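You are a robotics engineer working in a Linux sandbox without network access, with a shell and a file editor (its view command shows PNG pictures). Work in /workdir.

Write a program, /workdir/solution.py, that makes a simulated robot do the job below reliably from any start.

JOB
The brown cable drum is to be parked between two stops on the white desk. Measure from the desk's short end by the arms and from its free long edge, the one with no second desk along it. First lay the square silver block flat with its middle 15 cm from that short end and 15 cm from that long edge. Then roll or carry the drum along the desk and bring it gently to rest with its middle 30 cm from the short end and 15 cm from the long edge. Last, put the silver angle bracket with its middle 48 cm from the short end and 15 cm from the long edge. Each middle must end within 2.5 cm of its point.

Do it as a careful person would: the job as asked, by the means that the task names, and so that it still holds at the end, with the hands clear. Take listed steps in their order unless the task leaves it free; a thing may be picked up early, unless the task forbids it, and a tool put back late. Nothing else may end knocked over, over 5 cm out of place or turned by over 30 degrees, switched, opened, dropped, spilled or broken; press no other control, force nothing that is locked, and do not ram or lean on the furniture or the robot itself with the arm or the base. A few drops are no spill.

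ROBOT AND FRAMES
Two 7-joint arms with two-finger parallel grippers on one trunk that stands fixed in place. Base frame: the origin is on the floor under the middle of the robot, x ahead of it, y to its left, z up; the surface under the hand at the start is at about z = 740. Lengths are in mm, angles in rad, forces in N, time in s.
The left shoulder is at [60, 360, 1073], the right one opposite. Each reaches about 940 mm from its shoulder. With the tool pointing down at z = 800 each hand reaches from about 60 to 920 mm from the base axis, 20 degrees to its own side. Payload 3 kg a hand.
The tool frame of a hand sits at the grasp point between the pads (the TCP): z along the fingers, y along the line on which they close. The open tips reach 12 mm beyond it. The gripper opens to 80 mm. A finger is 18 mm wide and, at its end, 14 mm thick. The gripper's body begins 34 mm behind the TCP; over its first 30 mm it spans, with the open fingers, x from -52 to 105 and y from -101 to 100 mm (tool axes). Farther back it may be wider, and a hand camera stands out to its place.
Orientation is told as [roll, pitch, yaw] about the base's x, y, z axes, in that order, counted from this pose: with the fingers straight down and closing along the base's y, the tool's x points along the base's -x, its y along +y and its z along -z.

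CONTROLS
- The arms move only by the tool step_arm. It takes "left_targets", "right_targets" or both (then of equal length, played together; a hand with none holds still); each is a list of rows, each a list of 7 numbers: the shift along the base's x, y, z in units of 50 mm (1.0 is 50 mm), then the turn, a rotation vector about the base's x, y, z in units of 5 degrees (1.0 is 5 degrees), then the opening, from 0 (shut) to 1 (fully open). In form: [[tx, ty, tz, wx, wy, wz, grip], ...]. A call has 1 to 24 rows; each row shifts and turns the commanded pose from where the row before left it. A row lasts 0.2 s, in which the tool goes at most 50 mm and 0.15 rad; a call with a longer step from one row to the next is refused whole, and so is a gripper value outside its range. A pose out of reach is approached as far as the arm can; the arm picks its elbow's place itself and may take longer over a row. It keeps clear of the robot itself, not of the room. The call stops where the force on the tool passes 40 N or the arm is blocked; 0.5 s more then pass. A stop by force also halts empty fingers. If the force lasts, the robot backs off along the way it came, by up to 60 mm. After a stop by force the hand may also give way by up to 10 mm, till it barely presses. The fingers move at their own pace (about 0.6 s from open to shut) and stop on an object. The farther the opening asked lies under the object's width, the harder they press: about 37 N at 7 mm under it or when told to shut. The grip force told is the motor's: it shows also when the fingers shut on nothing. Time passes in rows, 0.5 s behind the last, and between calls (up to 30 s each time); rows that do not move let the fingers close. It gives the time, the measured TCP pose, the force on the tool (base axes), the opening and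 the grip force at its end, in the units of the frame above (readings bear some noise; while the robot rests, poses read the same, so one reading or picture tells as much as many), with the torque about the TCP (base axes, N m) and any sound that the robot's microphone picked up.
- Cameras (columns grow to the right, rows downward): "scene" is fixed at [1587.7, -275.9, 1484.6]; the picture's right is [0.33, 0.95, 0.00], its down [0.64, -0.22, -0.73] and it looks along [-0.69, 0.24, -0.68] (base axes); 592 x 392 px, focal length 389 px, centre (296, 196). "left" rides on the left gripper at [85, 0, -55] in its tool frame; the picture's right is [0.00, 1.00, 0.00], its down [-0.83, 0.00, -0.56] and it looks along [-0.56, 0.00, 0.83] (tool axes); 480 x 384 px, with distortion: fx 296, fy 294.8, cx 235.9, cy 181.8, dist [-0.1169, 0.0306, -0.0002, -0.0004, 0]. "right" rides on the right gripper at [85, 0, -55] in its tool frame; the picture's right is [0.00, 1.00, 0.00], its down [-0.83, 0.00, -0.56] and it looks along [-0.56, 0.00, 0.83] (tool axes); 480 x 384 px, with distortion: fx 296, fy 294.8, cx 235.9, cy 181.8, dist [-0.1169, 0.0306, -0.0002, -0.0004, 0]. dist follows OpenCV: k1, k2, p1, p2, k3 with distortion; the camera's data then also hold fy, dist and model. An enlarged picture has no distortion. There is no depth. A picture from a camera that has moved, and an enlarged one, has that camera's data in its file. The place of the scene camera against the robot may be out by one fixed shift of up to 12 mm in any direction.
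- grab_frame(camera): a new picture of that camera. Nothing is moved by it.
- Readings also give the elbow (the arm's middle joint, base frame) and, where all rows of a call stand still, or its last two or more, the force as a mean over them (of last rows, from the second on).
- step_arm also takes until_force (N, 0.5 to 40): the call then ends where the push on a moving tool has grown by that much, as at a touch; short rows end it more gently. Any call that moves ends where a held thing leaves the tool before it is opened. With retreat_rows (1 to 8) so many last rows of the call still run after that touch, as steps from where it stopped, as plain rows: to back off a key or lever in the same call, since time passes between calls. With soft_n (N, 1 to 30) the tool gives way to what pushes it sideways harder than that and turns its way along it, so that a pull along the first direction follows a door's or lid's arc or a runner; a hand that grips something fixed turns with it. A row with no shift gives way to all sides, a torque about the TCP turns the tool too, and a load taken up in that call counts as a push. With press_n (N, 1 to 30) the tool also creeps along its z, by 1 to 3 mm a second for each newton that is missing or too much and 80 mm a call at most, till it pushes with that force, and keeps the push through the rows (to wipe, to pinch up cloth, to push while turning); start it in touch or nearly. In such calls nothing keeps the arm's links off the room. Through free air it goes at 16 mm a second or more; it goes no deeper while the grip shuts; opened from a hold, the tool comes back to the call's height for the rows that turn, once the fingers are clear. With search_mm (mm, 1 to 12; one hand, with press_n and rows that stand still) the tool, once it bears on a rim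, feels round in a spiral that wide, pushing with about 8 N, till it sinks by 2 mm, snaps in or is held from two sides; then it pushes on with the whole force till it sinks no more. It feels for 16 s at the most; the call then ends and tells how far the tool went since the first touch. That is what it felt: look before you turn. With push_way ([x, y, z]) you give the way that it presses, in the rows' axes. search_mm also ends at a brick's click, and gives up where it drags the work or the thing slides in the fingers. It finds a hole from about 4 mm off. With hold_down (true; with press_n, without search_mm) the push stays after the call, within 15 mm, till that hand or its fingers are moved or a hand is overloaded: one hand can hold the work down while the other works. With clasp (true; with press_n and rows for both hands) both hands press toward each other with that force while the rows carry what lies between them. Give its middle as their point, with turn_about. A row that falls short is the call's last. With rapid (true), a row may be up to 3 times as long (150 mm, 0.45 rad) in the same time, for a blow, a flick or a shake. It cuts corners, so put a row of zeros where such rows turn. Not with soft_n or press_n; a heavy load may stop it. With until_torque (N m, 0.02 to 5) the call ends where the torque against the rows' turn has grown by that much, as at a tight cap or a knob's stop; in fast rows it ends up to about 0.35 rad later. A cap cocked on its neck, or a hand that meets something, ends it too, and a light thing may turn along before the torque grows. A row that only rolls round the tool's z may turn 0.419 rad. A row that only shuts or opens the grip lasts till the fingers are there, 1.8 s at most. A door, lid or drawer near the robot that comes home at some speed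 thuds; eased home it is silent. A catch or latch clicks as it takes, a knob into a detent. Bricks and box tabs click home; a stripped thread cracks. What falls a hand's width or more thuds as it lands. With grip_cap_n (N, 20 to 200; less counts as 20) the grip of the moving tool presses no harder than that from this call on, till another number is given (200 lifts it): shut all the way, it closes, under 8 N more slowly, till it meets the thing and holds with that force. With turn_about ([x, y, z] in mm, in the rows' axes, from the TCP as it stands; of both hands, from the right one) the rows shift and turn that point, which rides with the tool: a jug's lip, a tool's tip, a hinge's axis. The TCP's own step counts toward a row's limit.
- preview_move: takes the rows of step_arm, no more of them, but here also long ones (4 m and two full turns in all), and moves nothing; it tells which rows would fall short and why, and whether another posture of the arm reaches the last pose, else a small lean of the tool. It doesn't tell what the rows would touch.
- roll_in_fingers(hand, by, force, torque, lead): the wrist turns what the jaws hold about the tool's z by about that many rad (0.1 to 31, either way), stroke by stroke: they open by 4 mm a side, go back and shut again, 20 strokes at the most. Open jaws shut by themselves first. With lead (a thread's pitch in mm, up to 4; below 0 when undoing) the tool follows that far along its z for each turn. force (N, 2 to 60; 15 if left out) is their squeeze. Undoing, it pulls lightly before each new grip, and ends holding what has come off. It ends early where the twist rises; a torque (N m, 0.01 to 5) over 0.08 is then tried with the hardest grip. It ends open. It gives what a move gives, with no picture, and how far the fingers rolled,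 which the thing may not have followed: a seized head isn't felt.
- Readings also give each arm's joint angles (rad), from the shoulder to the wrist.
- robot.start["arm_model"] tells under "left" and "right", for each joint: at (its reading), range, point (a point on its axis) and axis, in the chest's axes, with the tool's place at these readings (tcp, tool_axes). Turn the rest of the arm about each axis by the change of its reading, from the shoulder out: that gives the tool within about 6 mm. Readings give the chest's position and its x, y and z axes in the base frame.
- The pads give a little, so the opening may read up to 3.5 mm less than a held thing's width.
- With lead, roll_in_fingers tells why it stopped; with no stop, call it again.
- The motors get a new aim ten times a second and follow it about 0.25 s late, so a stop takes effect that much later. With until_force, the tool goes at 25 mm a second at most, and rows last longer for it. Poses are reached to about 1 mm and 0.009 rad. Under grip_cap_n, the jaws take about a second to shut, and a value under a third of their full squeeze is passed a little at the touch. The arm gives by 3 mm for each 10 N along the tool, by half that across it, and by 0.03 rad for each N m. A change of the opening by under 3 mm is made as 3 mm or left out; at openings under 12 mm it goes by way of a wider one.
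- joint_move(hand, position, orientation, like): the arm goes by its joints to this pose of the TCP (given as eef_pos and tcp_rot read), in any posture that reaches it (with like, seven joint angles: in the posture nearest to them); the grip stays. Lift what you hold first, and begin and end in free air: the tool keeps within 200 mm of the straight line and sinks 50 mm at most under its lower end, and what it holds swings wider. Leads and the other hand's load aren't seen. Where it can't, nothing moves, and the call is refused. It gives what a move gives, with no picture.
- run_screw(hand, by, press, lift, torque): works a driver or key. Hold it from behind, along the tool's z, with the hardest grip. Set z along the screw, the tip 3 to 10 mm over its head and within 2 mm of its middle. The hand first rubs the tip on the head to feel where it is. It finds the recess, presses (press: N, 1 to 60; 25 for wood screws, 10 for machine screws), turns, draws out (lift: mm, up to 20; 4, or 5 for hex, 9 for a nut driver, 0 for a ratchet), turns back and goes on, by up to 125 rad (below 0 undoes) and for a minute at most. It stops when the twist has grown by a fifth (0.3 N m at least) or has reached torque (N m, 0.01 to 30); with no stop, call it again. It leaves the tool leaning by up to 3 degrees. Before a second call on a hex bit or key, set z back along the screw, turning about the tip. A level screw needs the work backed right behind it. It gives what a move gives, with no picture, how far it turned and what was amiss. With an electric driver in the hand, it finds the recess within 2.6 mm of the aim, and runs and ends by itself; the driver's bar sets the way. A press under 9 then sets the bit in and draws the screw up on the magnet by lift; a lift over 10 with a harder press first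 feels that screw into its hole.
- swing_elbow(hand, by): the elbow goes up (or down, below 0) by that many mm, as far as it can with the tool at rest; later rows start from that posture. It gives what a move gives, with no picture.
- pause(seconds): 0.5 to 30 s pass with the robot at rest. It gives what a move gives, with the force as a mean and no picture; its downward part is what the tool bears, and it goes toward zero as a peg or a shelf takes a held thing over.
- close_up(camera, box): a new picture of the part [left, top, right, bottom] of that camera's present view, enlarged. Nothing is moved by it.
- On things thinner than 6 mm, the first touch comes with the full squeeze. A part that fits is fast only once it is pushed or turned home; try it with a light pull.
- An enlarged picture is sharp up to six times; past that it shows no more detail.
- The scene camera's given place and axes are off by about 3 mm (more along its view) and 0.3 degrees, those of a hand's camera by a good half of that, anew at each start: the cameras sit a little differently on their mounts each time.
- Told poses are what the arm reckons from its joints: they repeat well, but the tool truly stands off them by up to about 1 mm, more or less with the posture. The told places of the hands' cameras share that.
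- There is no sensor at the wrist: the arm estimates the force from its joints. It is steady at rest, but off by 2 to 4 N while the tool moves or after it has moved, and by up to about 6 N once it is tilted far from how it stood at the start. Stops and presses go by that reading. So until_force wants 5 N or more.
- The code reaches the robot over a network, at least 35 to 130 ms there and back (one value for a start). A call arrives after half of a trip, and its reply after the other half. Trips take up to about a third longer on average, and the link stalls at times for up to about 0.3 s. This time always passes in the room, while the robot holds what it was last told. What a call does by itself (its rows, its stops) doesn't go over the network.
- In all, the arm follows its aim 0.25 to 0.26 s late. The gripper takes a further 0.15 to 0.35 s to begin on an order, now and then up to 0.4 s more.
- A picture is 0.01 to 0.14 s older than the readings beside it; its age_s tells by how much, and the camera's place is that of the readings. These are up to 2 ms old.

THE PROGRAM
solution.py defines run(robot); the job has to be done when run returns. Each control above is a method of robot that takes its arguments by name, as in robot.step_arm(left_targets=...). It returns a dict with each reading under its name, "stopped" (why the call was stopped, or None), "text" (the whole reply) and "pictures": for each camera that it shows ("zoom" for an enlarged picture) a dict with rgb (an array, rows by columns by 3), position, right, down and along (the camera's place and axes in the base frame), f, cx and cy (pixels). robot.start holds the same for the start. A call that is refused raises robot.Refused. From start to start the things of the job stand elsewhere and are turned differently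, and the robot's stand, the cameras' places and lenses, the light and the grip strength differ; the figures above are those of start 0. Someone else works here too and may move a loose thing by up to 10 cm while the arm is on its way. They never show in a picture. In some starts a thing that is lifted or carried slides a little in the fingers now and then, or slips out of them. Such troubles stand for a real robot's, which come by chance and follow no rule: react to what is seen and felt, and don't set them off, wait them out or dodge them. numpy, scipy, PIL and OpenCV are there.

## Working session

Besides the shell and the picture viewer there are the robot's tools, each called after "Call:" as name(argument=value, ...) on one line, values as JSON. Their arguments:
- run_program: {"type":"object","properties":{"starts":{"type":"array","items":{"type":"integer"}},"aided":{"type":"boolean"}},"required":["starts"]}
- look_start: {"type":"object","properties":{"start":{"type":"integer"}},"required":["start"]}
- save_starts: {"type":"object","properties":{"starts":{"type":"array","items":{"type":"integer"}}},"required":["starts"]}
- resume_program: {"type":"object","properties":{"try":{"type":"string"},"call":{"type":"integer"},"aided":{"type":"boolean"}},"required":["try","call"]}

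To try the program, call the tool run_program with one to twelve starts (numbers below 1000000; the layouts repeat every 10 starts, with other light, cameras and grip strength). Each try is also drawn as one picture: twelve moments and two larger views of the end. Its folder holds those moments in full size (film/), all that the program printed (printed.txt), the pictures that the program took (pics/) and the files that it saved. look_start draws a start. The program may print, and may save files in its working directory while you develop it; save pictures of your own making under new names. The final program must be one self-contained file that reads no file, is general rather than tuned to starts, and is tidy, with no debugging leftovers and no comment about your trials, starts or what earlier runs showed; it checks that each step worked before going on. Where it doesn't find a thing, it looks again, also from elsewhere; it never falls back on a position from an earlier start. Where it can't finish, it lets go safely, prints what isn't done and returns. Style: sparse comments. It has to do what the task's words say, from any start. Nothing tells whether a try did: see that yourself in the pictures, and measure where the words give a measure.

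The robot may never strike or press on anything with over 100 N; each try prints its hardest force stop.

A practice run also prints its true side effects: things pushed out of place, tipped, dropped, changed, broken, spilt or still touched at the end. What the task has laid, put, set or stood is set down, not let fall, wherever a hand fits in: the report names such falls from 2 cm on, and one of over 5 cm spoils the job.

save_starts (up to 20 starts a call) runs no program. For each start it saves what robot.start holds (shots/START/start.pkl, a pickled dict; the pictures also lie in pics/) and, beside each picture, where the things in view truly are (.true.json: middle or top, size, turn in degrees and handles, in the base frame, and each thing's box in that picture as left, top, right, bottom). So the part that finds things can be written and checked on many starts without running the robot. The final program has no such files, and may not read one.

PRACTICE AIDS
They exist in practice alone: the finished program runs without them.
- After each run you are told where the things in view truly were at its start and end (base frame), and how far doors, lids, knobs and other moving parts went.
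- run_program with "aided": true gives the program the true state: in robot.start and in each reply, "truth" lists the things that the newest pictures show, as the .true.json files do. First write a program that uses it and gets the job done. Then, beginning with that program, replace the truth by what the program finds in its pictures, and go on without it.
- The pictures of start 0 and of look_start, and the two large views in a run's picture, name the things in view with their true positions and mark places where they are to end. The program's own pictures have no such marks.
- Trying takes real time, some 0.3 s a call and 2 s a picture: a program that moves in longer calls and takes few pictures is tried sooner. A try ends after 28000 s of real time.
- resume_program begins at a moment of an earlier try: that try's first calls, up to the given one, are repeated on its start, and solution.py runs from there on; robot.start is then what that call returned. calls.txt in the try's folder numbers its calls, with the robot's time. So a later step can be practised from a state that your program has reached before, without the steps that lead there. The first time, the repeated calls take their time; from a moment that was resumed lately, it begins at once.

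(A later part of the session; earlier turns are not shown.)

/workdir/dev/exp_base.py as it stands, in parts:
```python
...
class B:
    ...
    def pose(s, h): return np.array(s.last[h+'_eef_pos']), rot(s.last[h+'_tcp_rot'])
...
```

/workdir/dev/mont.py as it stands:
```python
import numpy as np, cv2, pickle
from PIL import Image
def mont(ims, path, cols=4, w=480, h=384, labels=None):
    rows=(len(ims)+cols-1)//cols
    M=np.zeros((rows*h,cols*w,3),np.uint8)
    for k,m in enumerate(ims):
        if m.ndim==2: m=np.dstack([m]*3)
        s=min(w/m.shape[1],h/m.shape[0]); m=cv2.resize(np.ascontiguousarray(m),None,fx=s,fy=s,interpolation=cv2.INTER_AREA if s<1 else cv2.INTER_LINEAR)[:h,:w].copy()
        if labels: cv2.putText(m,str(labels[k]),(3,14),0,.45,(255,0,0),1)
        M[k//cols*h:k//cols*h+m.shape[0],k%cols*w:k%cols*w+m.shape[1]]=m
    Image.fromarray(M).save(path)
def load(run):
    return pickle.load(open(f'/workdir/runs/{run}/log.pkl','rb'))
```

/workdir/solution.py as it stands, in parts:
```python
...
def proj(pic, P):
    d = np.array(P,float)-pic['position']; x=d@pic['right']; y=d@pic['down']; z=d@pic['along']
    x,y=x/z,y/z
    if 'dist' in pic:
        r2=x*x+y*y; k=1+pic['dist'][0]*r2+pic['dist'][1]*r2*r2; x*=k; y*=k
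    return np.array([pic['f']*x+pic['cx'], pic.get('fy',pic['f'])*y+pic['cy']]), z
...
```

View /workdir/pics/a.png

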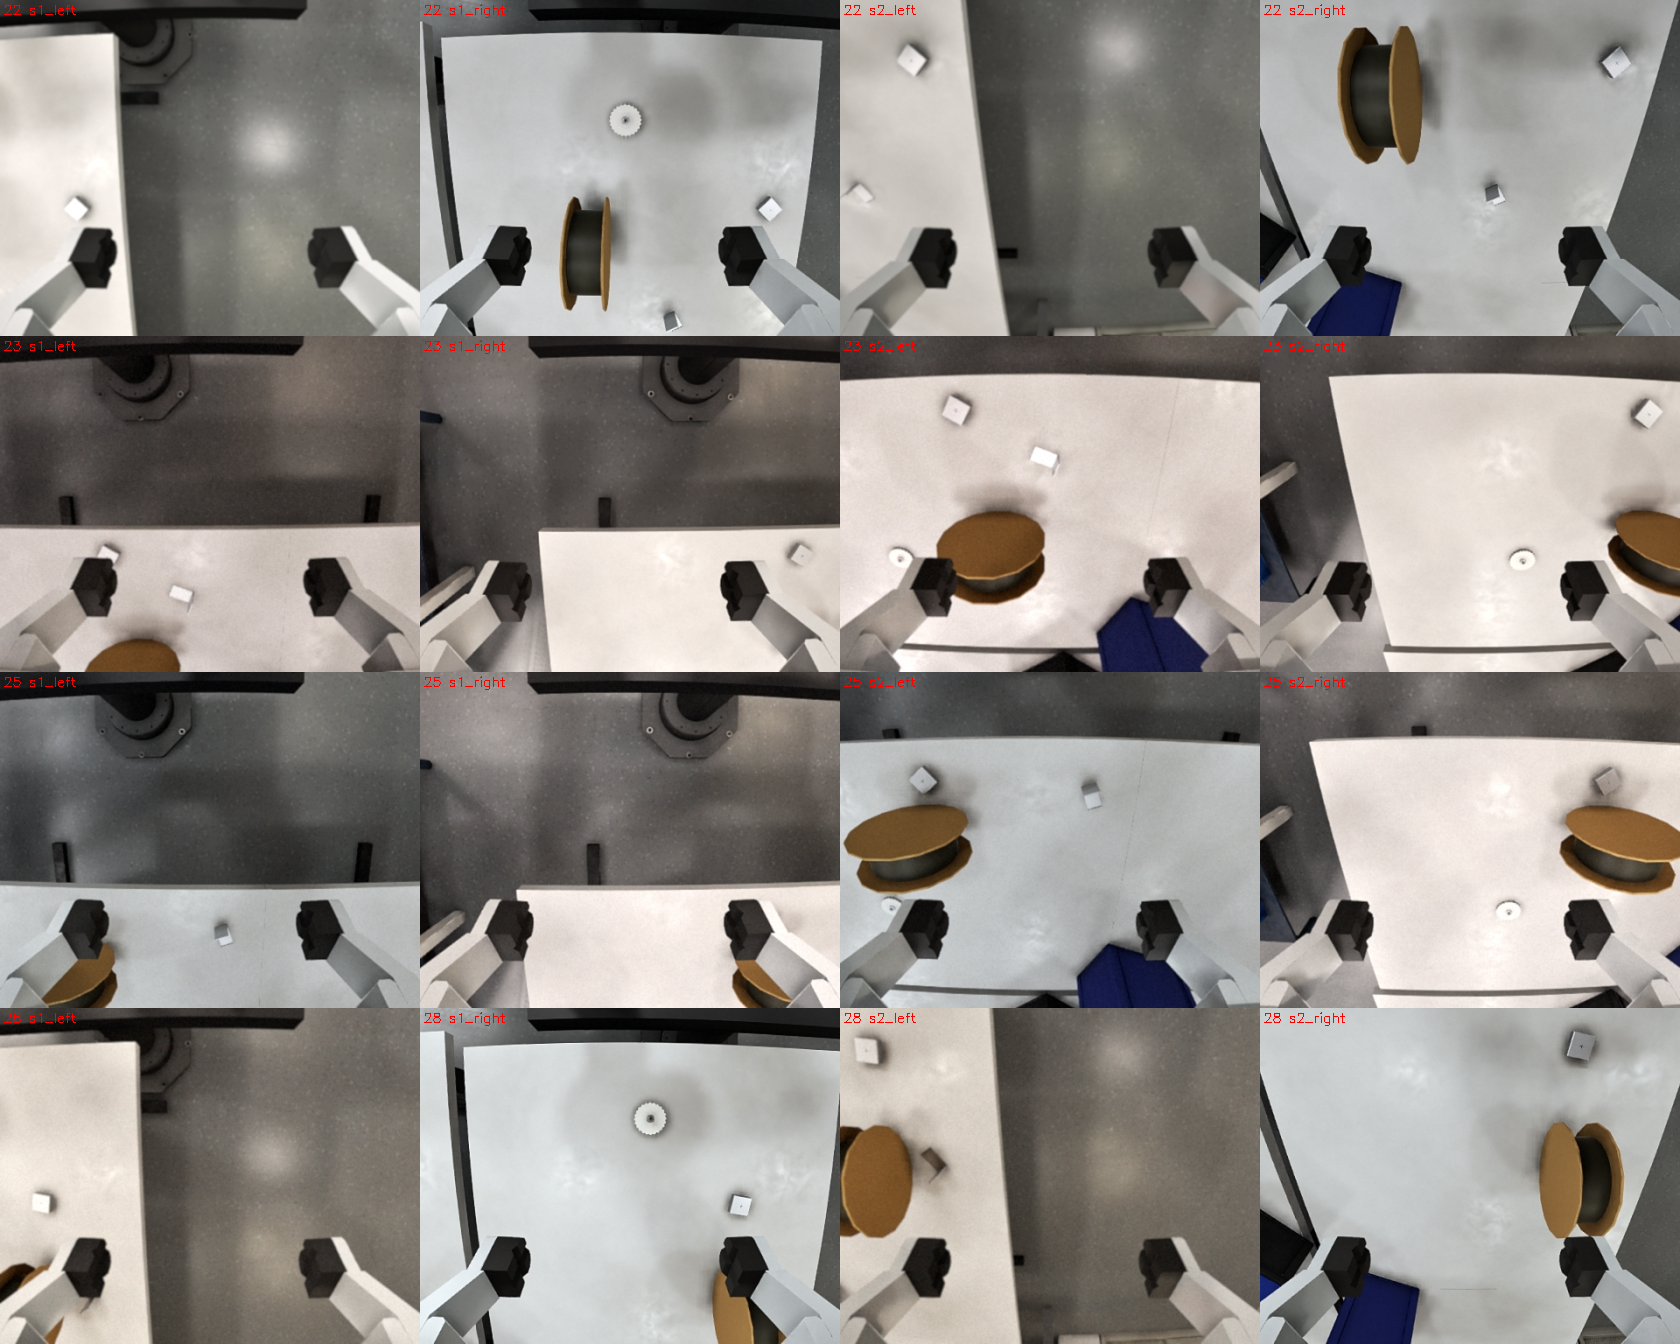

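View /workdir/pics/b.png

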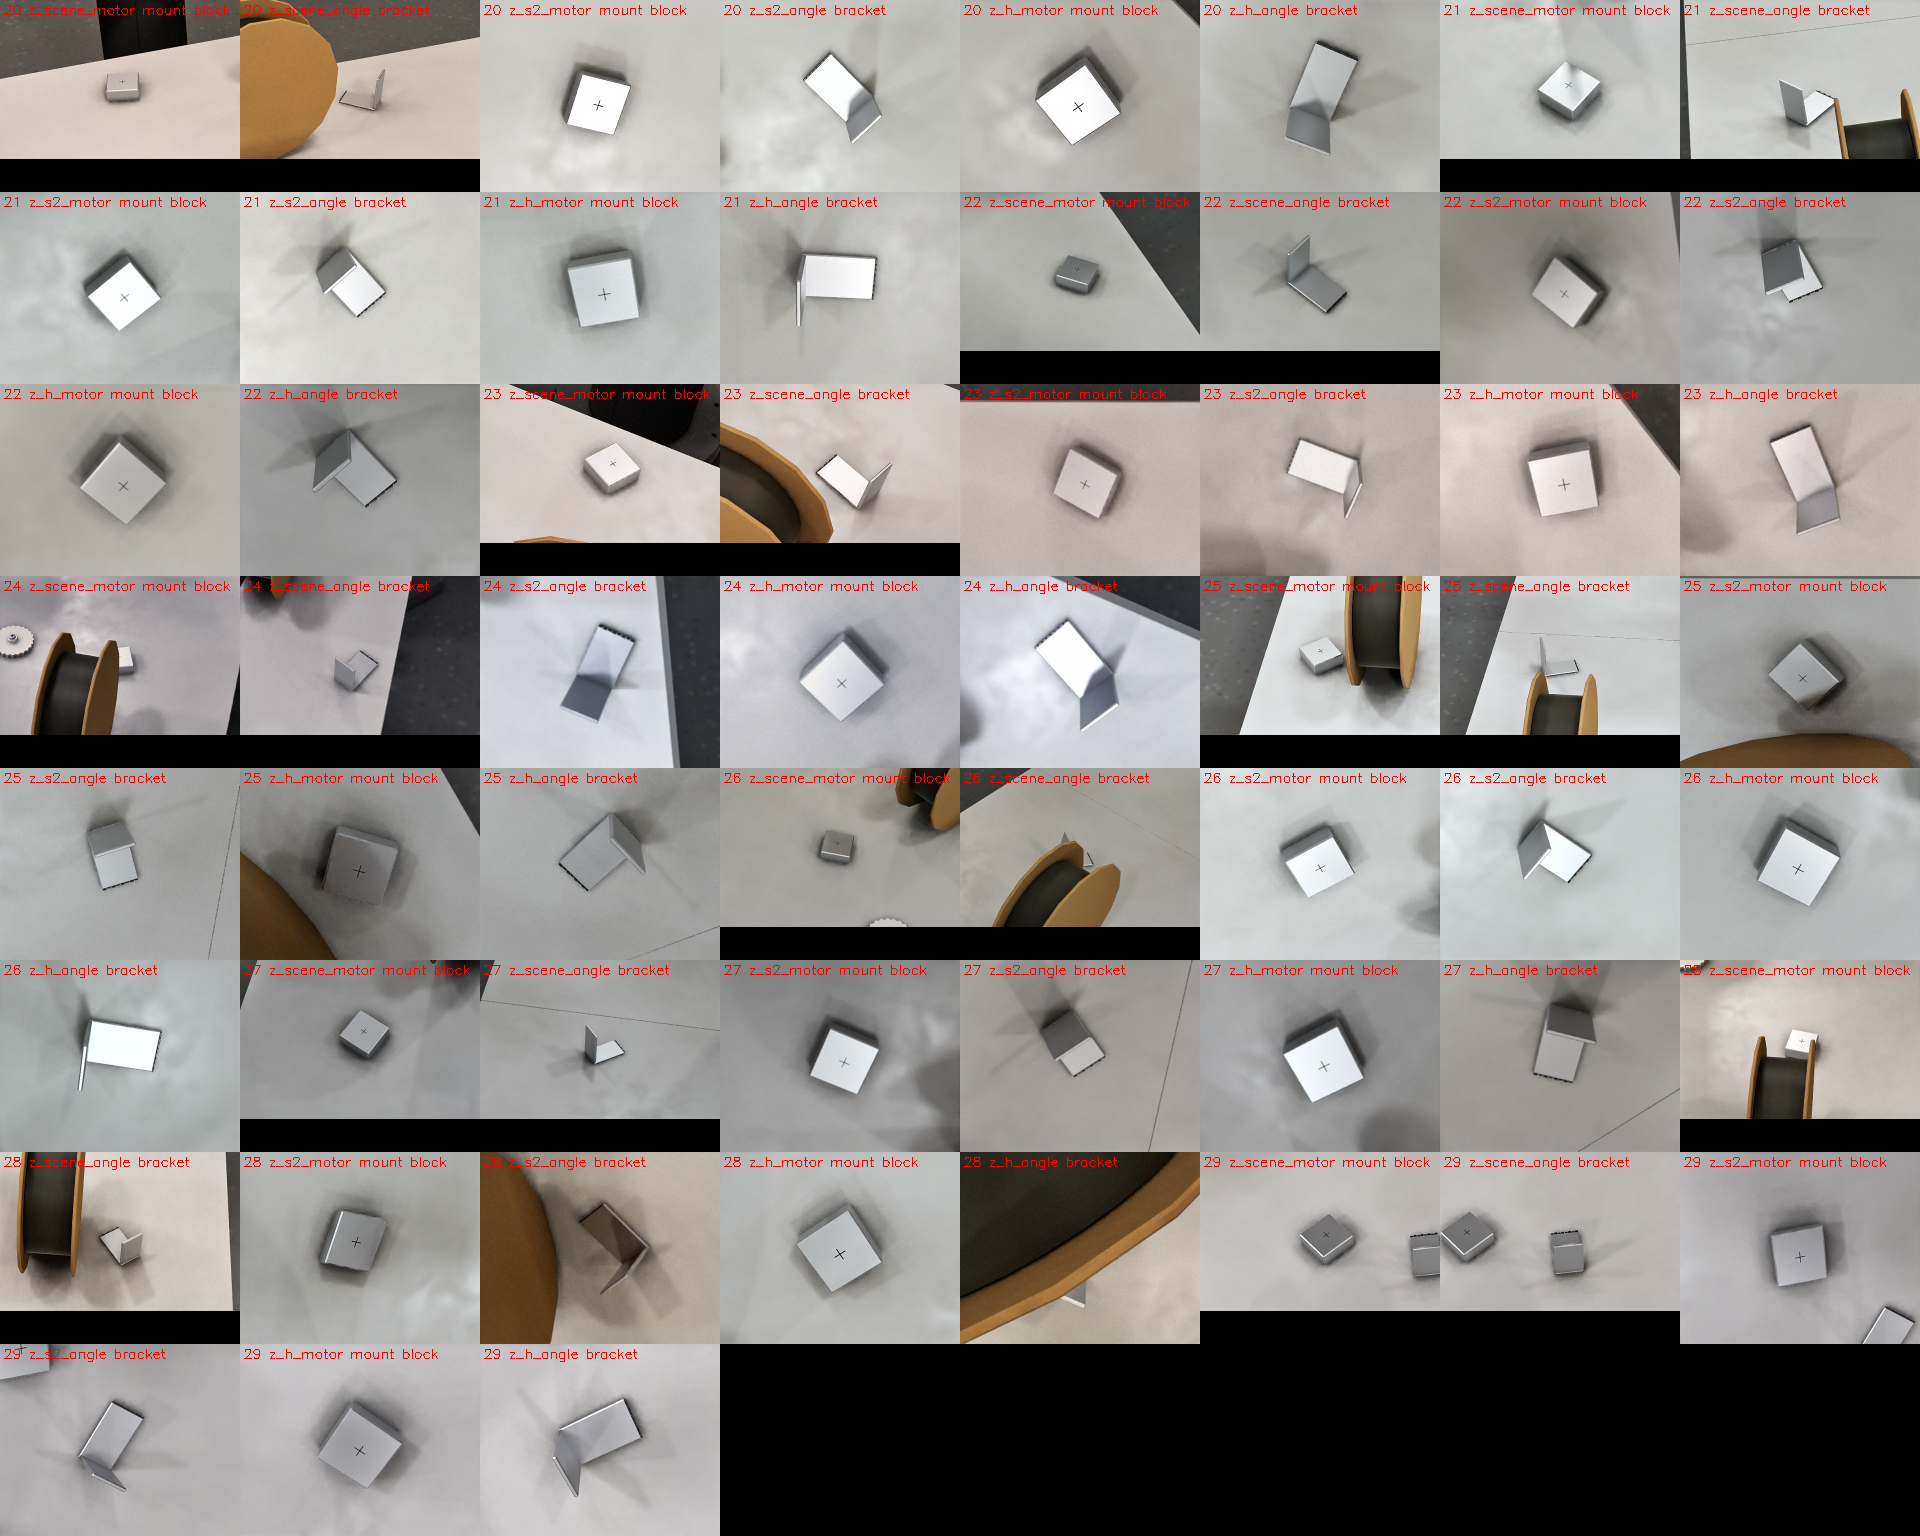

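```bash
cd /workdir; cat > dev/p1_geom.py <<'EOF'
"""Park the cable drum between the silver block and the angle bracket on the white desk."""
import itertools
from dataclasses import dataclass, replace

import cv2
import numpy as np
from scipy import ndimage
from scipy.spatial.transform import Rotation

DESK_Z = 740.0
GOALS = {"block": (150, 150), "drum": (300, 150), "bracket": (480, 150)}  # from short end, long edge
TOLERANCE = 25.0
HANDS = ("left", "right")
UP = np.array([0.0, 0.0, 1.0])
TOOL_DOWN = np.diag([-1.0, 1.0, -1.0])


class Trouble(Exception):
    """A step did not work out."""


# ---------------------------------------------------------------- geometry
# A pose is [x, y, z, roll, pitch, yaw]; most functions also take arrays of poses.

def norm(v):
    return np.linalg.norm(v, axis=-1)


def unit(v):
    return v / np.maximum(norm(v), 1e-9)[..., None]


def dot(a, b):
    return np.sum(a * b, axis=-1)


def wrap(angle, period=2 * np.pi):
    return (angle + period / 2) % period - period / 2


def grid(*axes):
    return np.stack(np.meshgrid(*axes, indexing="ij"), -1).reshape(-1, len(axes)).astype(float)


def heading(yaw):
    return np.stack([np.cos(yaw), np.sin(yaw)], -1)


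def turned(points, yaw):
    c, s = np.cos(yaw), np.sin(yaw)
    x, y, z = np.moveaxis(np.asarray(points, float), -1, 0)
    return np.stack(np.broadcast_arrays(c * x - s * y, s * x + c * y, z), -1)


def tool_axes(pose):
    return Rotation.from_euler("xyz", np.asarray(pose)[..., 3:]).as_matrix() @ TOOL_DOWN


def from_tool(pose, points):
    return pose[..., None, :3] + points @ np.swapaxes(tool_axes(pose), -1, -2)


def to_tool(pose, points):
    return (points - pose[..., None, :3]) @ tool_axes(pose)


def raised(pose, height):
    return pose + np.array([0, 0, height, 0, 0, 0.0])


def box_corners(box):
    return grid(*np.transpose(box))


def box_skin(box, spacing):
    lo, hi = np.array(box, float)
    points = grid(*[np.linspace(a, b, int(np.ceil((b - a) / spacing)) + 1) for a, b in zip(lo, hi)])
    return points[(np.isclose(points, lo) | np.isclose(points, hi)).any(1)]


def box_distance(points, box):
    lo, hi = np.array(box, float)
    gap = np.maximum(lo - points, points - hi)
    return norm(np.maximum(gap, 0)) + np.minimum(gap.max(-1), 0)


# ---------------------------------------------------------------- the things
# Own frames: the origin is on the desk under the thing's middle, z is up.

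class BoxShape:
    """A part made of boxes. It looks the same again after a turn by `period`."""

    channel, search_step = "grey", 2.5

    def __init__(self, boxes, period):
        self.boxes, self.period = np.array(boxes, float), period
        self.skin = np.vstack([box_skin(box, 15) for box in self.boxes])
        self.height = self.skin[:, 2].max()
        self.radius = norm(self.skin[:, :2]).max()
        self.points, self.tangents = self._edges()

    def distance(self, points):
        return np.min([box_distance(points, box) for box in self.boxes], 0)

    def _edges(self):
        points, tangents = [], []
        for box in self.boxes:
            for a, b in itertools.combinations(box_corners(box), 2):
                if np.count_nonzero(a != b) == 1 and norm(b - a) > 5:
                    n = int(round(norm(b - a) / 5))
                    points += list(a + np.outer((np.arange(n) + 0.5) / n, b - a))
                    tangents += [unit(b - a)] * n
        points, first = np.unique(np.round(points, 3), axis=0, return_index=True)
        return points, np.array(tangents)[first]

    def shown(self, eye):
        """Weight of each edge point as seen from `eye`: 0 if hidden, less where it meets the desk."""
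        way = eye - self.points
        way = np.where(np.abs(way) < 1e-6, 1e-6, way)
        weight = np.where(self.points[:, 2] < 0.5, 0.5, 1.0)
        for lo, hi in self.boxes:
            a, b = (lo + 0.05 - self.points) / way, (hi - 0.05 - self.points) / way
            enter, leave = np.minimum(a, b).max(1), np.maximum(a, b).min(1)
            weight = weight * ~((enter < leave) & (leave > 0))
        return weight


class DrumShape:
    """Two flanges on a core, standing on their rims; it rolls along its own x."""

    channel, search_step, period = "brown", 7.0, np.pi
    radius, half_width, flange, height = 98.0, 32.0, 4.0, 196.0

    def __init__(self):
        inner = self.half_width - self.flange
        angle, y = grid(np.arange(40) * np.pi / 20, (-self.half_width, -inner, inner, self.half_width)).T
        self.outward = np.stack([np.cos(angle), 0 * y, np.sin(angle)], 1)
        self.facing = np.outer(np.sign(y) * np.where(np.abs(y) > inner, 1, -1), (0, 1, 0))
        self.tangents = np.cross(self.outward, (0, 1, 0))
        self.points = (self.radius - 1) * self.outward + np.outer(y, (0, 1, 0)) + self.radius * UP
        self.skin = np.vstack([k * self.radius * self.outward[::m] + np.outer(y[::m], (0, 1, 0))
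                               for k, m in ((1, 1), (0.6, 3))]) + self.radius * UP

    def distance(self, points):
        gap = np.stack([np.hypot(points[..., 0], points[..., 2] - self.radius) - self.radius,
                        np.abs(points[..., 1]) - self.half_width], -1)
        return norm(np.maximum(gap, 0)) + np.minimum(gap.max(-1), 0)

    def shown(self, eye):
        """The flanges' outlines, less what the other flange covers."""
        way = eye - self.points
        outline = dot(way, self.outward) * dot(way, self.facing) < 0
        other = -np.sign(self.points[:, 1]) * self.half_width
        share = (other - self.points[:, 1]) / np.where(np.abs(way[:, 1]) < 1e-6, 1e-6, way[:, 1])
        crossing = self.points + share[:, None] * way
        covered = (np.hypot(crossing[:, 0], crossing[:, 2] - self.radius) < self.radius) & (share < 1)
        return 1.0 * (outline & ~(covered & (share > 0)))


BLOCK = BoxShape([[(-20, -20, 0), (20, 20, 16)]], np.pi / 2)
BRACKET = BoxShape([[(-25, -15, 0), (25, 15, 3)], [(-25, -15, 3), (-22, 15, 50)]], 2 * np.pi)
DRUM = DrumShape()
SHAPES = {"block": [BLOCK], "drum": [DRUM], "bracket": [BRACKET]}


@dataclass(frozen=True)
class Thing:
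    shape: object
    x: float
    y: float
    yaw: float = 0.0
    score: float = 0.0

    @property
    def xy(self):
        return np.array([self.x, self.y])

    @property
    def foot(self):
        return np.array([self.x, self.y, DESK_Z])

    @property
    def middle(self):
        return self.foot + self.shape.height / 2 * UP

    def to_world(self, points):
        return turned(points, self.yaw) + self.foot

    def to_own(self, points):
        return turned(points - self.foot, -self.yaw)

    def skin(self):
        return self.to_world(self.shape.skin)

    def distance(self, points):
        return self.shape.distance(self.to_own(points))


EOF
cat > dev/p2_vision.py <<'EOF'
# ---------------------------------------------------------------- pictures

class Camera:
    def __init__(self, picture):
        self.eye = np.array(picture["position"], float)
        self.axes = np.array([picture["right"], picture["down"], picture["along"]], float)
        self.focal = np.array([picture["f"], picture.get("fy", picture["f"])], float)
        self.centre = np.array([picture["cx"], picture["cy"]], float)
        self.k1, self.k2 = picture.get("dist", (0, 0))[:2]
        self.size = np.array(np.shape(picture["rgb"])[1::-1])

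    def _stretch(self, xy):
        r2 = np.minimum(dot(xy, xy), 2.0)[..., None]
        return 1 + self.k1 * r2 + self.k2 * r2 ** 2

    def pixels(self, local):
        xy = local[..., :2] / np.maximum(local[..., 2:], 1.0)
        return xy * self._stretch(xy) * self.focal + self.centre

    def project(self, points):
        return self.pixels((points - self.eye) @ self.axes.T)

    def on_plane(self, pixels, z=DESK_Z):
        xy = seen = (pixels - self.centre) / self.focal
        for _ in range(8):
            xy = seen / self._stretch(xy)
        ray = xy @ self.axes[:2] + self.axes[2]
        return self.eye + ray * (z - self.eye[2]) / np.minimum(ray[..., 2:], -1e-3)

    def px_per_mm(self, point):
        return self.focal[0] / max((point - self.eye) @ self.axes[2], 30.0)

    def outline(self, points, grow=0):
        """Mask of the pixels that the hull of these points covers."""
        mask = np.zeros(self.size[::-1], np.uint8)
        points = points[(points - self.eye) @ self.axes[2] > 10]
        if len(points) > 2:
            hull = cv2.convexHull(np.clip(self.project(points), -2e4, 2e4).astype(np.int32))
            cv2.fillConvexPoly(mask, hull, 1)
            cv2.polylines(mask, [hull], True, 1, 1 + 2 * int(grow))
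        return mask > 0


def sample(image, pixels):
    flat = pixels.reshape(-1, pixels.shape[-2], 2).astype(np.float32)
    values = [cv2.remap(image, flat[i:i + 30000], None, cv2.INTER_LINEAR) for i in range(0, len(flat), 30000)]
    return np.concatenate(values).reshape(pixels.shape[:-1] + image.shape[2:])


def blur(image, sigma):
    return cv2.GaussianBlur(image, (0, 0), sigma)


def gradient(image, sigma):
    smooth = blur(image, sigma)
    return np.dstack([cv2.Sobel(smooth, cv2.CV_32F, 1, 0), cv2.Sobel(smooth, cv2.CV_32F, 0, 1)]) / 8


def thin_edges(image):
    """Crispness of the edges along their crests, and the direction towards the higher side."""
    slope = gradient(image, 1.0)
    size, way = norm(slope), unit(slope)
    here = np.dstack(np.meshgrid(np.arange(size.shape[1]), np.arange(size.shape[0])))
    crest = (size >= sample(size, here + way)) & (size > sample(size, here - way))
    return crest * np.maximum(size - norm(gradient(image, 4.0)), 0), way


class View(Camera):
    """A picture, with the pixels that the robot itself covers masked out."""

    def __init__(self, picture, robot_parts=()):
        super().__init__(picture)
        self.rgb = np.asarray(picture["rgb"], np.float32)
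        self.free = np.zeros(self.size[::-1], bool)
        self.free[2:-2, 2:-2] = True
        for part in robot_parts:
            self.free &= ~self.outline(part, grow=4)
        self.grey = np.log(self.rgb.mean(2) + 20)
        self._fields = {}

    def tint(self):
        """Red over blue, in parts of the brightness."""
        smooth = blur(self.rgb, 1.0)
        return (smooth[..., 0] - smooth[..., 2]) / (smooth.sum(2) + 40)

    def edge_field(self, channel, sigma):
        """Edges as doubled-angle vectors, spread by sigma; a clean line peaks at 1."""
        if channel not in self._fields:
            if channel == "brown":
                image, floor = self.rgb[..., 0] - self.rgb[..., 2], 2.5
            else:
                image, floor = self.grey, 0.004
            crisp, way = thin_edges(image)
            floor = max(floor, 2.5 * np.median(crisp[crisp > 0]))
            weight = self.free * crisp ** 2 / (crisp ** 2 + floor ** 2)
            self._fields[channel] = (weight[..., None] * doubled(way)).astype(np.float32)
        return blur(self._fields[channel], sigma) * np.float32(sigma * np.sqrt(2 * np.pi))


def doubled(way):
    x, y = way[..., 0], way[..., 1]
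    return np.stack([x * x - y * y, 2 * x * y], -1)


# ---------------------------------------------------------------- fitting shapes to edges

def edge_scores(view, shape, places, yaws, slack, masked=None):
    """Share of the shape's edges found within `slack` mm, for each yaw and place."""
    feet = np.c_[places, np.full(len(places), DESK_Z)]
    middle = feet.mean(0)
    field = view.edge_field(shape.channel, max(0.8, slack * view.px_per_mm(middle + shape.height / 2 * UP)))
    free = view.free if masked is None else view.free & ~masked
    field = np.dstack([field, free.astype(np.float32)])
    scores = []
    for yaw in yaws:
        weight = shape.shown(turned(view.eye - middle, -yaw))
        points, tangents = (turned(v[weight > 0], yaw) for v in (shape.points, shape.tangents))
        run = view.project(middle + points + tangents) - view.project(middle + points)
        weight = weight[weight > 0] * norm(run)
        found = sample(field, view.project(feet[:, None] + points))
        match = np.clip(-dot(found[..., :2], doubled(unit(run))), 0, 1) * found[..., 2]
        scores.append(match @ weight / np.maximum(found[..., 2] @ weight, 0.6 * weight.sum() + 1e-6))
    return np.array(scores)


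def fit_shape(views, shape, xy, reach, yaw=None):
    """The best place for the shape within `reach` of xy, from coarse to fine."""
    def search(around, offsets, yaws, slack, keep):
        places = around + grid(offsets, offsets)
        scores = np.mean([edge_scores(view, shape, places, yaws, slack) for view in views], 0)
        cube = scores.reshape(len(yaws), len(offsets), len(offsets))
        peaks = np.flatnonzero(cube == ndimage.maximum_filter(cube, 3, mode=("wrap", "nearest", "nearest")))
        best = peaks[np.argsort(-scores.flat[peaks])[:keep]]
        return [Thing(shape, *places[i % len(places)], yaws[i // len(places)], scores.flat[i]) for i in best]

    step, turn = shape.search_step, np.radians(7.5)
    yaws = np.arange(0, shape.period - 1e-6, turn) if yaw is None else yaw + turn * np.arange(-2, 3)
    fits = []
    for fit in search(np.asarray(xy), np.arange(-reach, reach + step / 2, step), yaws, 0.7 * step, 4):
        for scale in (0.4, 0.15):
            steps = np.arange(-3, 4) * scale
            fit, = search(fit.xy, steps * step, fit.yaw + steps * turn, (0.2 + 0.5 * scale) * step, 1)
        fits.append(fit)
    return max(fits, key=lambda fit: fit.score)


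EOF
cat > dev/data.py <<'EOF'
import sys,pickle,glob,numpy as np
sys.path.insert(0,'/workdir/dev'); sys.path.insert(0,'/workdir')
from mont import *
NAMES={'motor mount block':'block','angle bracket':'bracket','cable drum':'drum','nylon gear':'gear'}
def truths(log):
    T={}
    for tag,r in log:
        for t in r.get('truth',[]):
            T.setdefault(NAMES.get(t['name'],t['name']),t)
    return T
EOF
cat > dev/t_fit.py <<'EOF'
from data import *
import time
exec(open('/workdir/dev/p1_geom.py').read()+open('/workdir/dev/p2_vision.py').read())
ims=[];lab=[]
for s in range(20,30):
    log=load(f'006_start{s}'); T=truths(log)
    for tag,r in log:
        if tag[:2]!='z_': continue
        n=NAMES[tag.split('_',2)[2]]
        v=View(r['pictures']['zoom']); t=T[n]; t0=time.time()
        f={k:fit_shape([v],SHAPES[k][0],np.array(t['centre'][:2])+[9,-7],35) for k in ('block','bracket')}
        line=f"{s} {tag[:8]:8s} {n:8s} blk {f['block'].score:.2f} brk {f['bracket'].score:.2f}"
        if n in f:
            g=f[n]; line+=f" err {np.round(g.xy-t['centre'][:2],1)} yaw {np.degrees(wrap(g.yaw-np.radians(t['yaw']),g.shape.period)):.1f}"
        print(line, f'{time.time()-t0:.1f}s')
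EOF
cd dev; python3 t_fit.py
```

```text
20 z_scene_ block    blk 0.65 brk 0.43 err [13.1  0.5] yaw -0.1 0.5s
20 z_scene_ bracket  blk 0.39 brk 0.69 err [12.9 -5.9] yaw 91.1 0.5s
20 z_s2_mot block    blk 0.73 brk 0.53 err [ 1.4 -0.6] yaw -0.1 0.5s
20 z_s2_ang bracket  blk 0.45 brk 0.91 err [-0.6  0.8] yaw 91.1 0.5s
20 z_h_moto block    blk 0.88 brk 0.54 err [3.1 0.9] yaw -0.1 0.5s
20 z_h_angl bracket  blk 0.49 brk 0.93 err [-1.4 -0.6] yaw 90.0 0.5s
21 z_scene_ block    blk 0.71 brk 0.35 err [  5.1 -12.4] yaw 0.1 0.5s
21 z_scene_ bracket  blk 0.40 brk 0.71 err [  5.4 -20.5] yaw 92.1 0.5s
21 z_s2_mot block    blk 0.77 brk 0.51 err [1.9 2.6] yaw -1.0 0.5s
21 z_s2_ang bracket  blk 0.46 brk 0.89 err [ 0.4 -2.4] yaw 89.9 0.5s
21 z_h_moto block    blk 0.85 brk 0.49 err [0.9 2.6] yaw 0.1 0.5s
21 z_h_angl bracket  blk 0.41 brk 0.90 err [-2.  -0.6] yaw 89.9 0.5s
22 z_scene_ block    blk 0.75 brk 0.43 err [ 1.5 -5.1] yaw 0.1 0.5s
22 z_scene_ bracket  blk 0.38 brk 0.87 err [ 0.1 -3.9] yaw 90.9 0.4s
22 z_s2_mot block    blk 0.63 brk 0.39 err [-0.8  2.4] yaw 0.1 0.4s
22 z_s2_ang bracket  blk 0.49 brk 0.82 err [ 0.  -3.4] yaw 89.0 0.4s
22 z_h_moto block    blk 0.85 brk 0.47 err [-1.4  0.8] yaw 0.1 0.4s
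22 z_h_angl bracket  blk 0.36 brk 0.92 err [ 0.5 -1.8] yaw 90.9 0.4s
23 z_scene_ block    blk 0.81 brk 0.38 err [-0.2 10.1] yaw -1.1 0.4s
23 z_scene_ bracket  blk 0.42 brk 0.92 err [-0.4 10.1] yaw 89.6 0.4s
23 z_s2_mot block    blk 0.66 brk 0.41 err [-1.6  2.2] yaw 0.0 0.4s
23 z_s2_ang bracket  blk 0.37 brk 0.83 err [-2.9  2. ] yaw 90.4 0.4s
23 z_h_moto block    blk 0.59 brk 0.49 err [-1.5 -0.1] yaw 0.0 0.4s
23 z_h_angl bracket  blk 0.46 brk 0.85 err [-2.5 -0.5] yaw 90.4 0.4s
24 z_scene_ block    blk 0.41 brk 0.48 err [ 4.8 18.4] yaw -7.1 0.4s
24 z_scene_ bracket  blk 0.36 brk 0.79 err [ 7.5 -4.1] yaw 89.9 0.4s
24 z_s2_ang bracket  blk 0.42 brk 0.70 err [-0.1 -4.9] yaw 91.0 0.4s
24 z_h_moto block    blk 0.66 brk 0.52 err [ 2.2 -0.9] yaw -0.4 0.4s
24 z_h_angl bracket  blk 0.39 brk 0.87 err [-3.9 -1.5] yaw 91.0 0.4s
25 z_scene_ block    blk 0.67 brk 0.56 err [-2.   1.9] yaw -0.8 0.4s
25 z_scene_ bracket  blk 0.42 brk 0.80 err [-3.9  3.8] yaw 90.5 0.4s
25 z_s2_mot block    blk 0.77 brk 0.54 err [-0.6  2. ] yaw -1.5 0.4s
25 z_s2_ang bracket  blk 0.43 brk 0.83 err [-0.4 -0.1] yaw 91.6 0.4s
25 z_h_moto block    blk 0.83 brk 0.46 err [ 0.4 -1. ] yaw 0.4 0.4s
25 z_h_angl bracket  blk 0.38 brk 0.90 err [ 1.1 -1. ] yaw 89.0 0.4s
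26 z_scene_ block    blk 0.72 brk 0.53 err [-4.4 -2.6] yaw 0.1 0.4s
26 z_scene_ bracket  blk 0.33 brk 0.29 err [ 22.5 -41.9] yaw 130.6 0.4s
26 z_s2_mot block    blk 0.78 brk 0.60 err [-3.2 -1.6] yaw -1.7 0.4s
26 z_s2_ang bracket  blk 0.36 brk 0.80 err [0. 0.] yaw 89.4 0.4s
26 z_h_moto block    blk 0.74 brk 0.50 err [-2.8 -2.1] yaw 0.5 0.4s
26 z_h_angl bracket  blk 0.43 brk 0.93 err [-0.4  0.5] yaw 89.4 0.4s
27 z_scene_ block    blk 0.69 brk 0.38 err [2.2 8. ] yaw -0.6 0.4s
27 z_scene_ bracket  blk 0.34 brk 0.72 err [4.6 3.4] yaw 88.5 0.4s
27 z_s2_mot block    blk 0.62 brk 0.47 err [0.5 2. ] yaw 0.5 0.4s
27 z_s2_ang bracket  blk 0.52 brk 0.79 err [-1.9  0.6] yaw 89.6 0.4s
27 z_h_moto block    blk 0.63 brk 0.49 err [-0.4  3.2] yaw -0.6 0.4s
27 z_h_angl bracket  blk 0.47 brk 0.87 err [ 0.  -0.5] yaw 90.4 0.4s
28 z_scene_ block    blk 0.44 brk 0.41 err [6.8 1.6] yaw 0.6 0.4s
28 z_scene_ bracket  blk 0.39 brk 0.82 err [ 5.  -0.6] yaw 90.4 0.4s
28 z_s2_mot block    blk 0.83 brk 0.44 err [-1.  -2.6] yaw 0.6 0.4s
28 z_s2_ang bracket  blk 0.40 brk 0.86 err [-1.  -1.4] yaw 90.4 0.4s
28 z_h_moto block    blk 0.80 brk 0.48 err [ 0.  -1.4] yaw 0.6 0.4s
28 z_h_angl bracket  blk 0.31 brk 0.45 err [-8.5  9.9] yaw 61.5 0.4s
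29 z_scene_ block    blk 0.78 brk 0.40 err [11.5 -0.1] yaw -0.6 0.4s
29 z_scene_ bracket  blk 0.47 brk 0.84 err [11.  -0.6] yaw 89.4 0.4s
29 z_s2_mot block    blk 0.74 brk 0.53 err [1.4 0.1] yaw 1.6 0.4s
29 z_s2_ang bracket  blk 0.44 brk 0.93 err [2.2 0.9] yaw 90.1 0.4s
29 z_h_moto block    blk 0.73 brk 0.45 err [2.5 0.5] yaw 0.5 0.4s
29 z_h_angl bracket  blk 0.45 brk 0.86 err [1.9 1.6] yaw 89.0 0.4s
```

```bash
cd /workdir/dev; cat >> data.py <<'EOF'
def draw(v,things,base=None,scale=1):
    im=(v.rgb if base is None else base).astype(np.uint8).copy()
    im[~v.free]=im[~v.free]//2+np.array([0,60,0],np.uint8)
    im=cv2.resize(im,None,fx=scale,fy=scale)
    for t,col in things:
        w=t.shape.shown(t.to_own(v.eye))
        for p in v.project(t.to_world(t.shape.points[w>0])):
            if np.abs(p).max()<1e4: cv2.circle(im,tuple(int(round(x)) for x in (p+.5)*scale-.5),1,col,-1)
    return im
EOF
cat > t_vis.py <<'EOF'
from data import *
exec(open('/workdir/dev/p1_geom.py').read()+open('/workdir/dev/p2_vision.py').read())
ims=[];lab=[]
for s,tg in ((23,'z_h_motor'),(27,'z_h_motor'),(26,'z_s2_motor'),(24,'z_s2_angle')):
    log=load(f'006_start{s}'); T=truths(log)
    for tag,r in log:
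        if not tag.startswith(tg): continue
        n=NAMES[tag.split('_',2)[2]]
        v=View(r['pictures']['zoom']); t=T[n]
        f={k:fit_shape([v],SHAPES[k][0],np.array(t['centre'][:2])+[9,-7],35) for k in ('block','bracket')}
        e=np.clip(norm(v.edge_field('grey',.8))*255,0,255)
        ims+=[v.rgb.astype(np.uint8),draw(v,[(f['block'],(255,0,0))],np.dstack([e]*3)),draw(v,[(f['bracket'],(255,0,0))],np.dstack([e]*3))]
mont(ims,'/workdir/pics/a.png',cols=3)
EOF
python3 t_vis.py
```

```text
(no output)
```

View /workdir/pics/a.png

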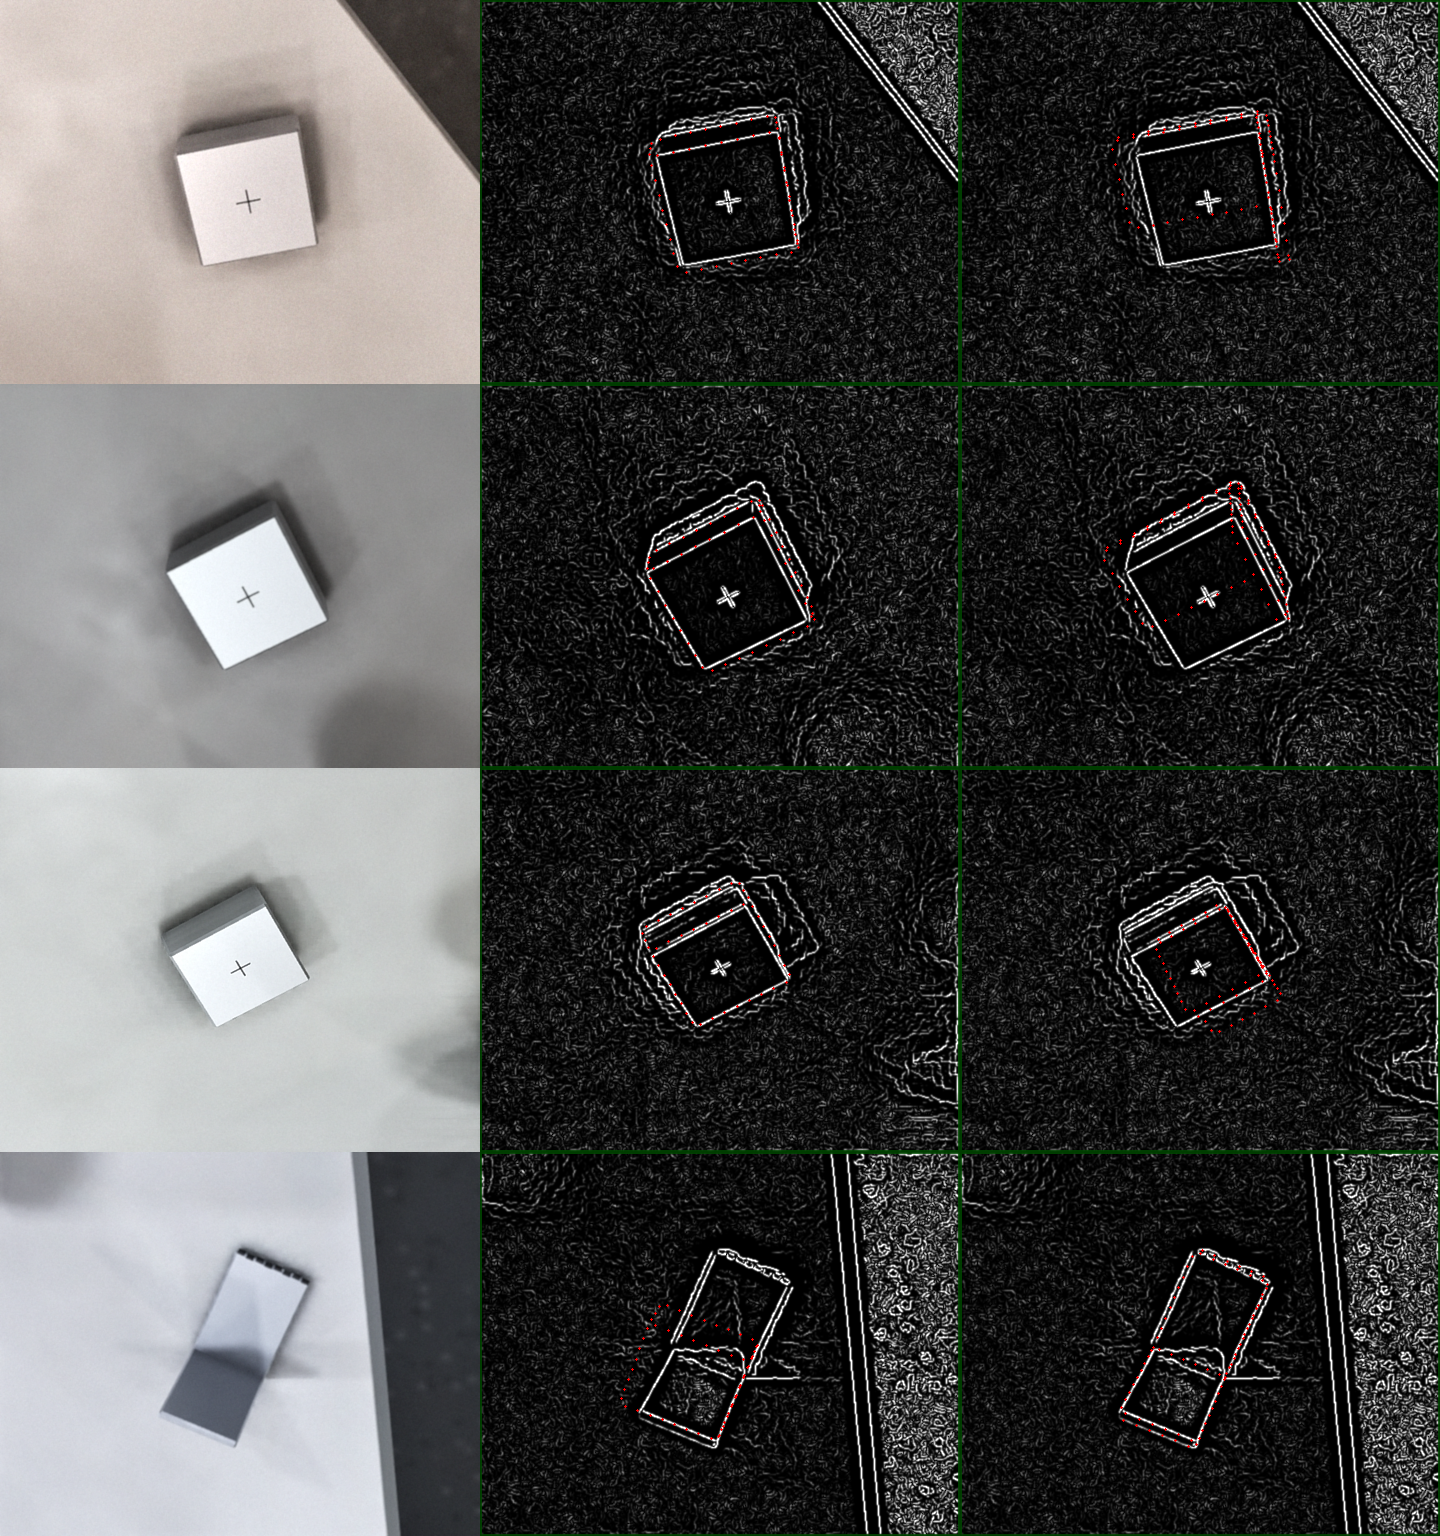

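```bash
cd /workdir/dev; python3 - <<'EOF'
s=open('p1_geom.py').read()
s=s.replace("[[(-20, -20, 0), (20, 20, 16)]]","[[(-19.3, -19.3, 0), (19.3, 19.3, 16)]]").replace("self.points[:, 2] < 0.5, 0.5, 1.0","self.points[:, 2] < 0.5, 0.3, 1.0")
open('p1_geom.py','w').write(s)
EOF
cat > t_fit.py <<'EOF'
from data import *
import time,sys
src=open('/workdir/dev/p1_geom.py').read()+open('/workdir/dev/p2_vision.py').read()
def explained(view,fit):
    px=view.px_per_mm(fit.middle)
    crisp,_=thin_edges(view.grey)
    near=view.outline(fit.skin(),grow=12*px)&view.free
    drawn=np.zeros(view.free.shape,np.uint8)
    k=fit.shape.shown(fit.to_own(view.eye))>0
    a,b=(view.project(fit.to_world(fit.shape.points[k]+s*fit.shape.tangents[k])) for s in(-3,3))
    cv2.polylines(drawn,np.round(np.stack([a,b],1)).astype(np.int32),False,1,int(2+3.5*px))
    e=crisp**2*near
    return (e*drawn).sum()/e.sum()
for fl in ('0.004','0.008','0.014'):
  exec(src.replace('self.grey, 0.004','self.grey, '+fl))
  good=[];bad=[];err=[]
  for s in range(20,30):
    log=load(f'006_start{s}'); T=truths(log)
    for tag,r in log:
        if tag[:2]!='z_' or (s,tag[:9]) in ((24,'z_scene_m'),(26,'z_scene_a'),(28,'z_scene_m'),(28,'z_h_angle')): continue
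        n=NAMES[tag.split('_',2)[2]]
        v=View(r['pictures']['zoom']); t=T[n]; t0=time.time()
        for k in ('block','bracket'):
            g=fit_shape([v],SHAPES[k][0],np.array(t['centre'][:2])+[9,-7],35)
            (good if k==n else bad).append((g.score,explained(v,g)))
            if k==n and 'scene' not in tag: err.append(norm(g.xy-t['centre'][:2]))
  good=np.array(good);bad=np.array(bad)
  print(fl,'good',np.sort(good[:,0])[:5].round(2),np.sort(good[:,1])[:5].round(2),np.sort(good.mean(1))[:5].round(2))
  print('      bad',np.sort(bad[:,0])[-5:].round(2),np.sort(bad[:,1])[-5:].round(2),np.sort(bad.mean(1))[-5:].round(2),'err',np.mean(err),np.max(err))
EOF
python3 t_fit.py
```

```text
0.004 good [0.69 0.7  0.72 0.72 0.73] [0.38 0.49 0.53 0.56 0.58] [0.66 0.67 0.7  0.7  0.7 ]
      bad [0.53 0.53 0.53 0.57 0.59] [0.89 0.89 0.91 0.91 0.94] [0.65 0.65 0.67 0.69 0.71] err 2.2415404103403325 4.87660230078279
0.008 good [0.67 0.69 0.72 0.72 0.72] [0.38 0.49 0.53 0.56 0.58] [0.65 0.67 0.69 0.7  0.7 ]
      bad [0.51 0.53 0.53 0.54 0.58] [0.89 0.89 0.91 0.91 0.94] [0.65 0.65 0.67 0.69 0.71] err 2.226590353473101 4.87660230078279
0.014 good [0.63 0.66 0.67 0.71 0.71] [0.38 0.49 0.53 0.56 0.58] [0.64 0.66 0.69 0.69 0.69]
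      bad [0.49 0.49 0.5  0.51 0.57] [0.89 0.9  0.91 0.93 0.94] [0.65 0.66 0.66 0.68 0.7 ] err 2.2242469011610204 4.881406047441659
```

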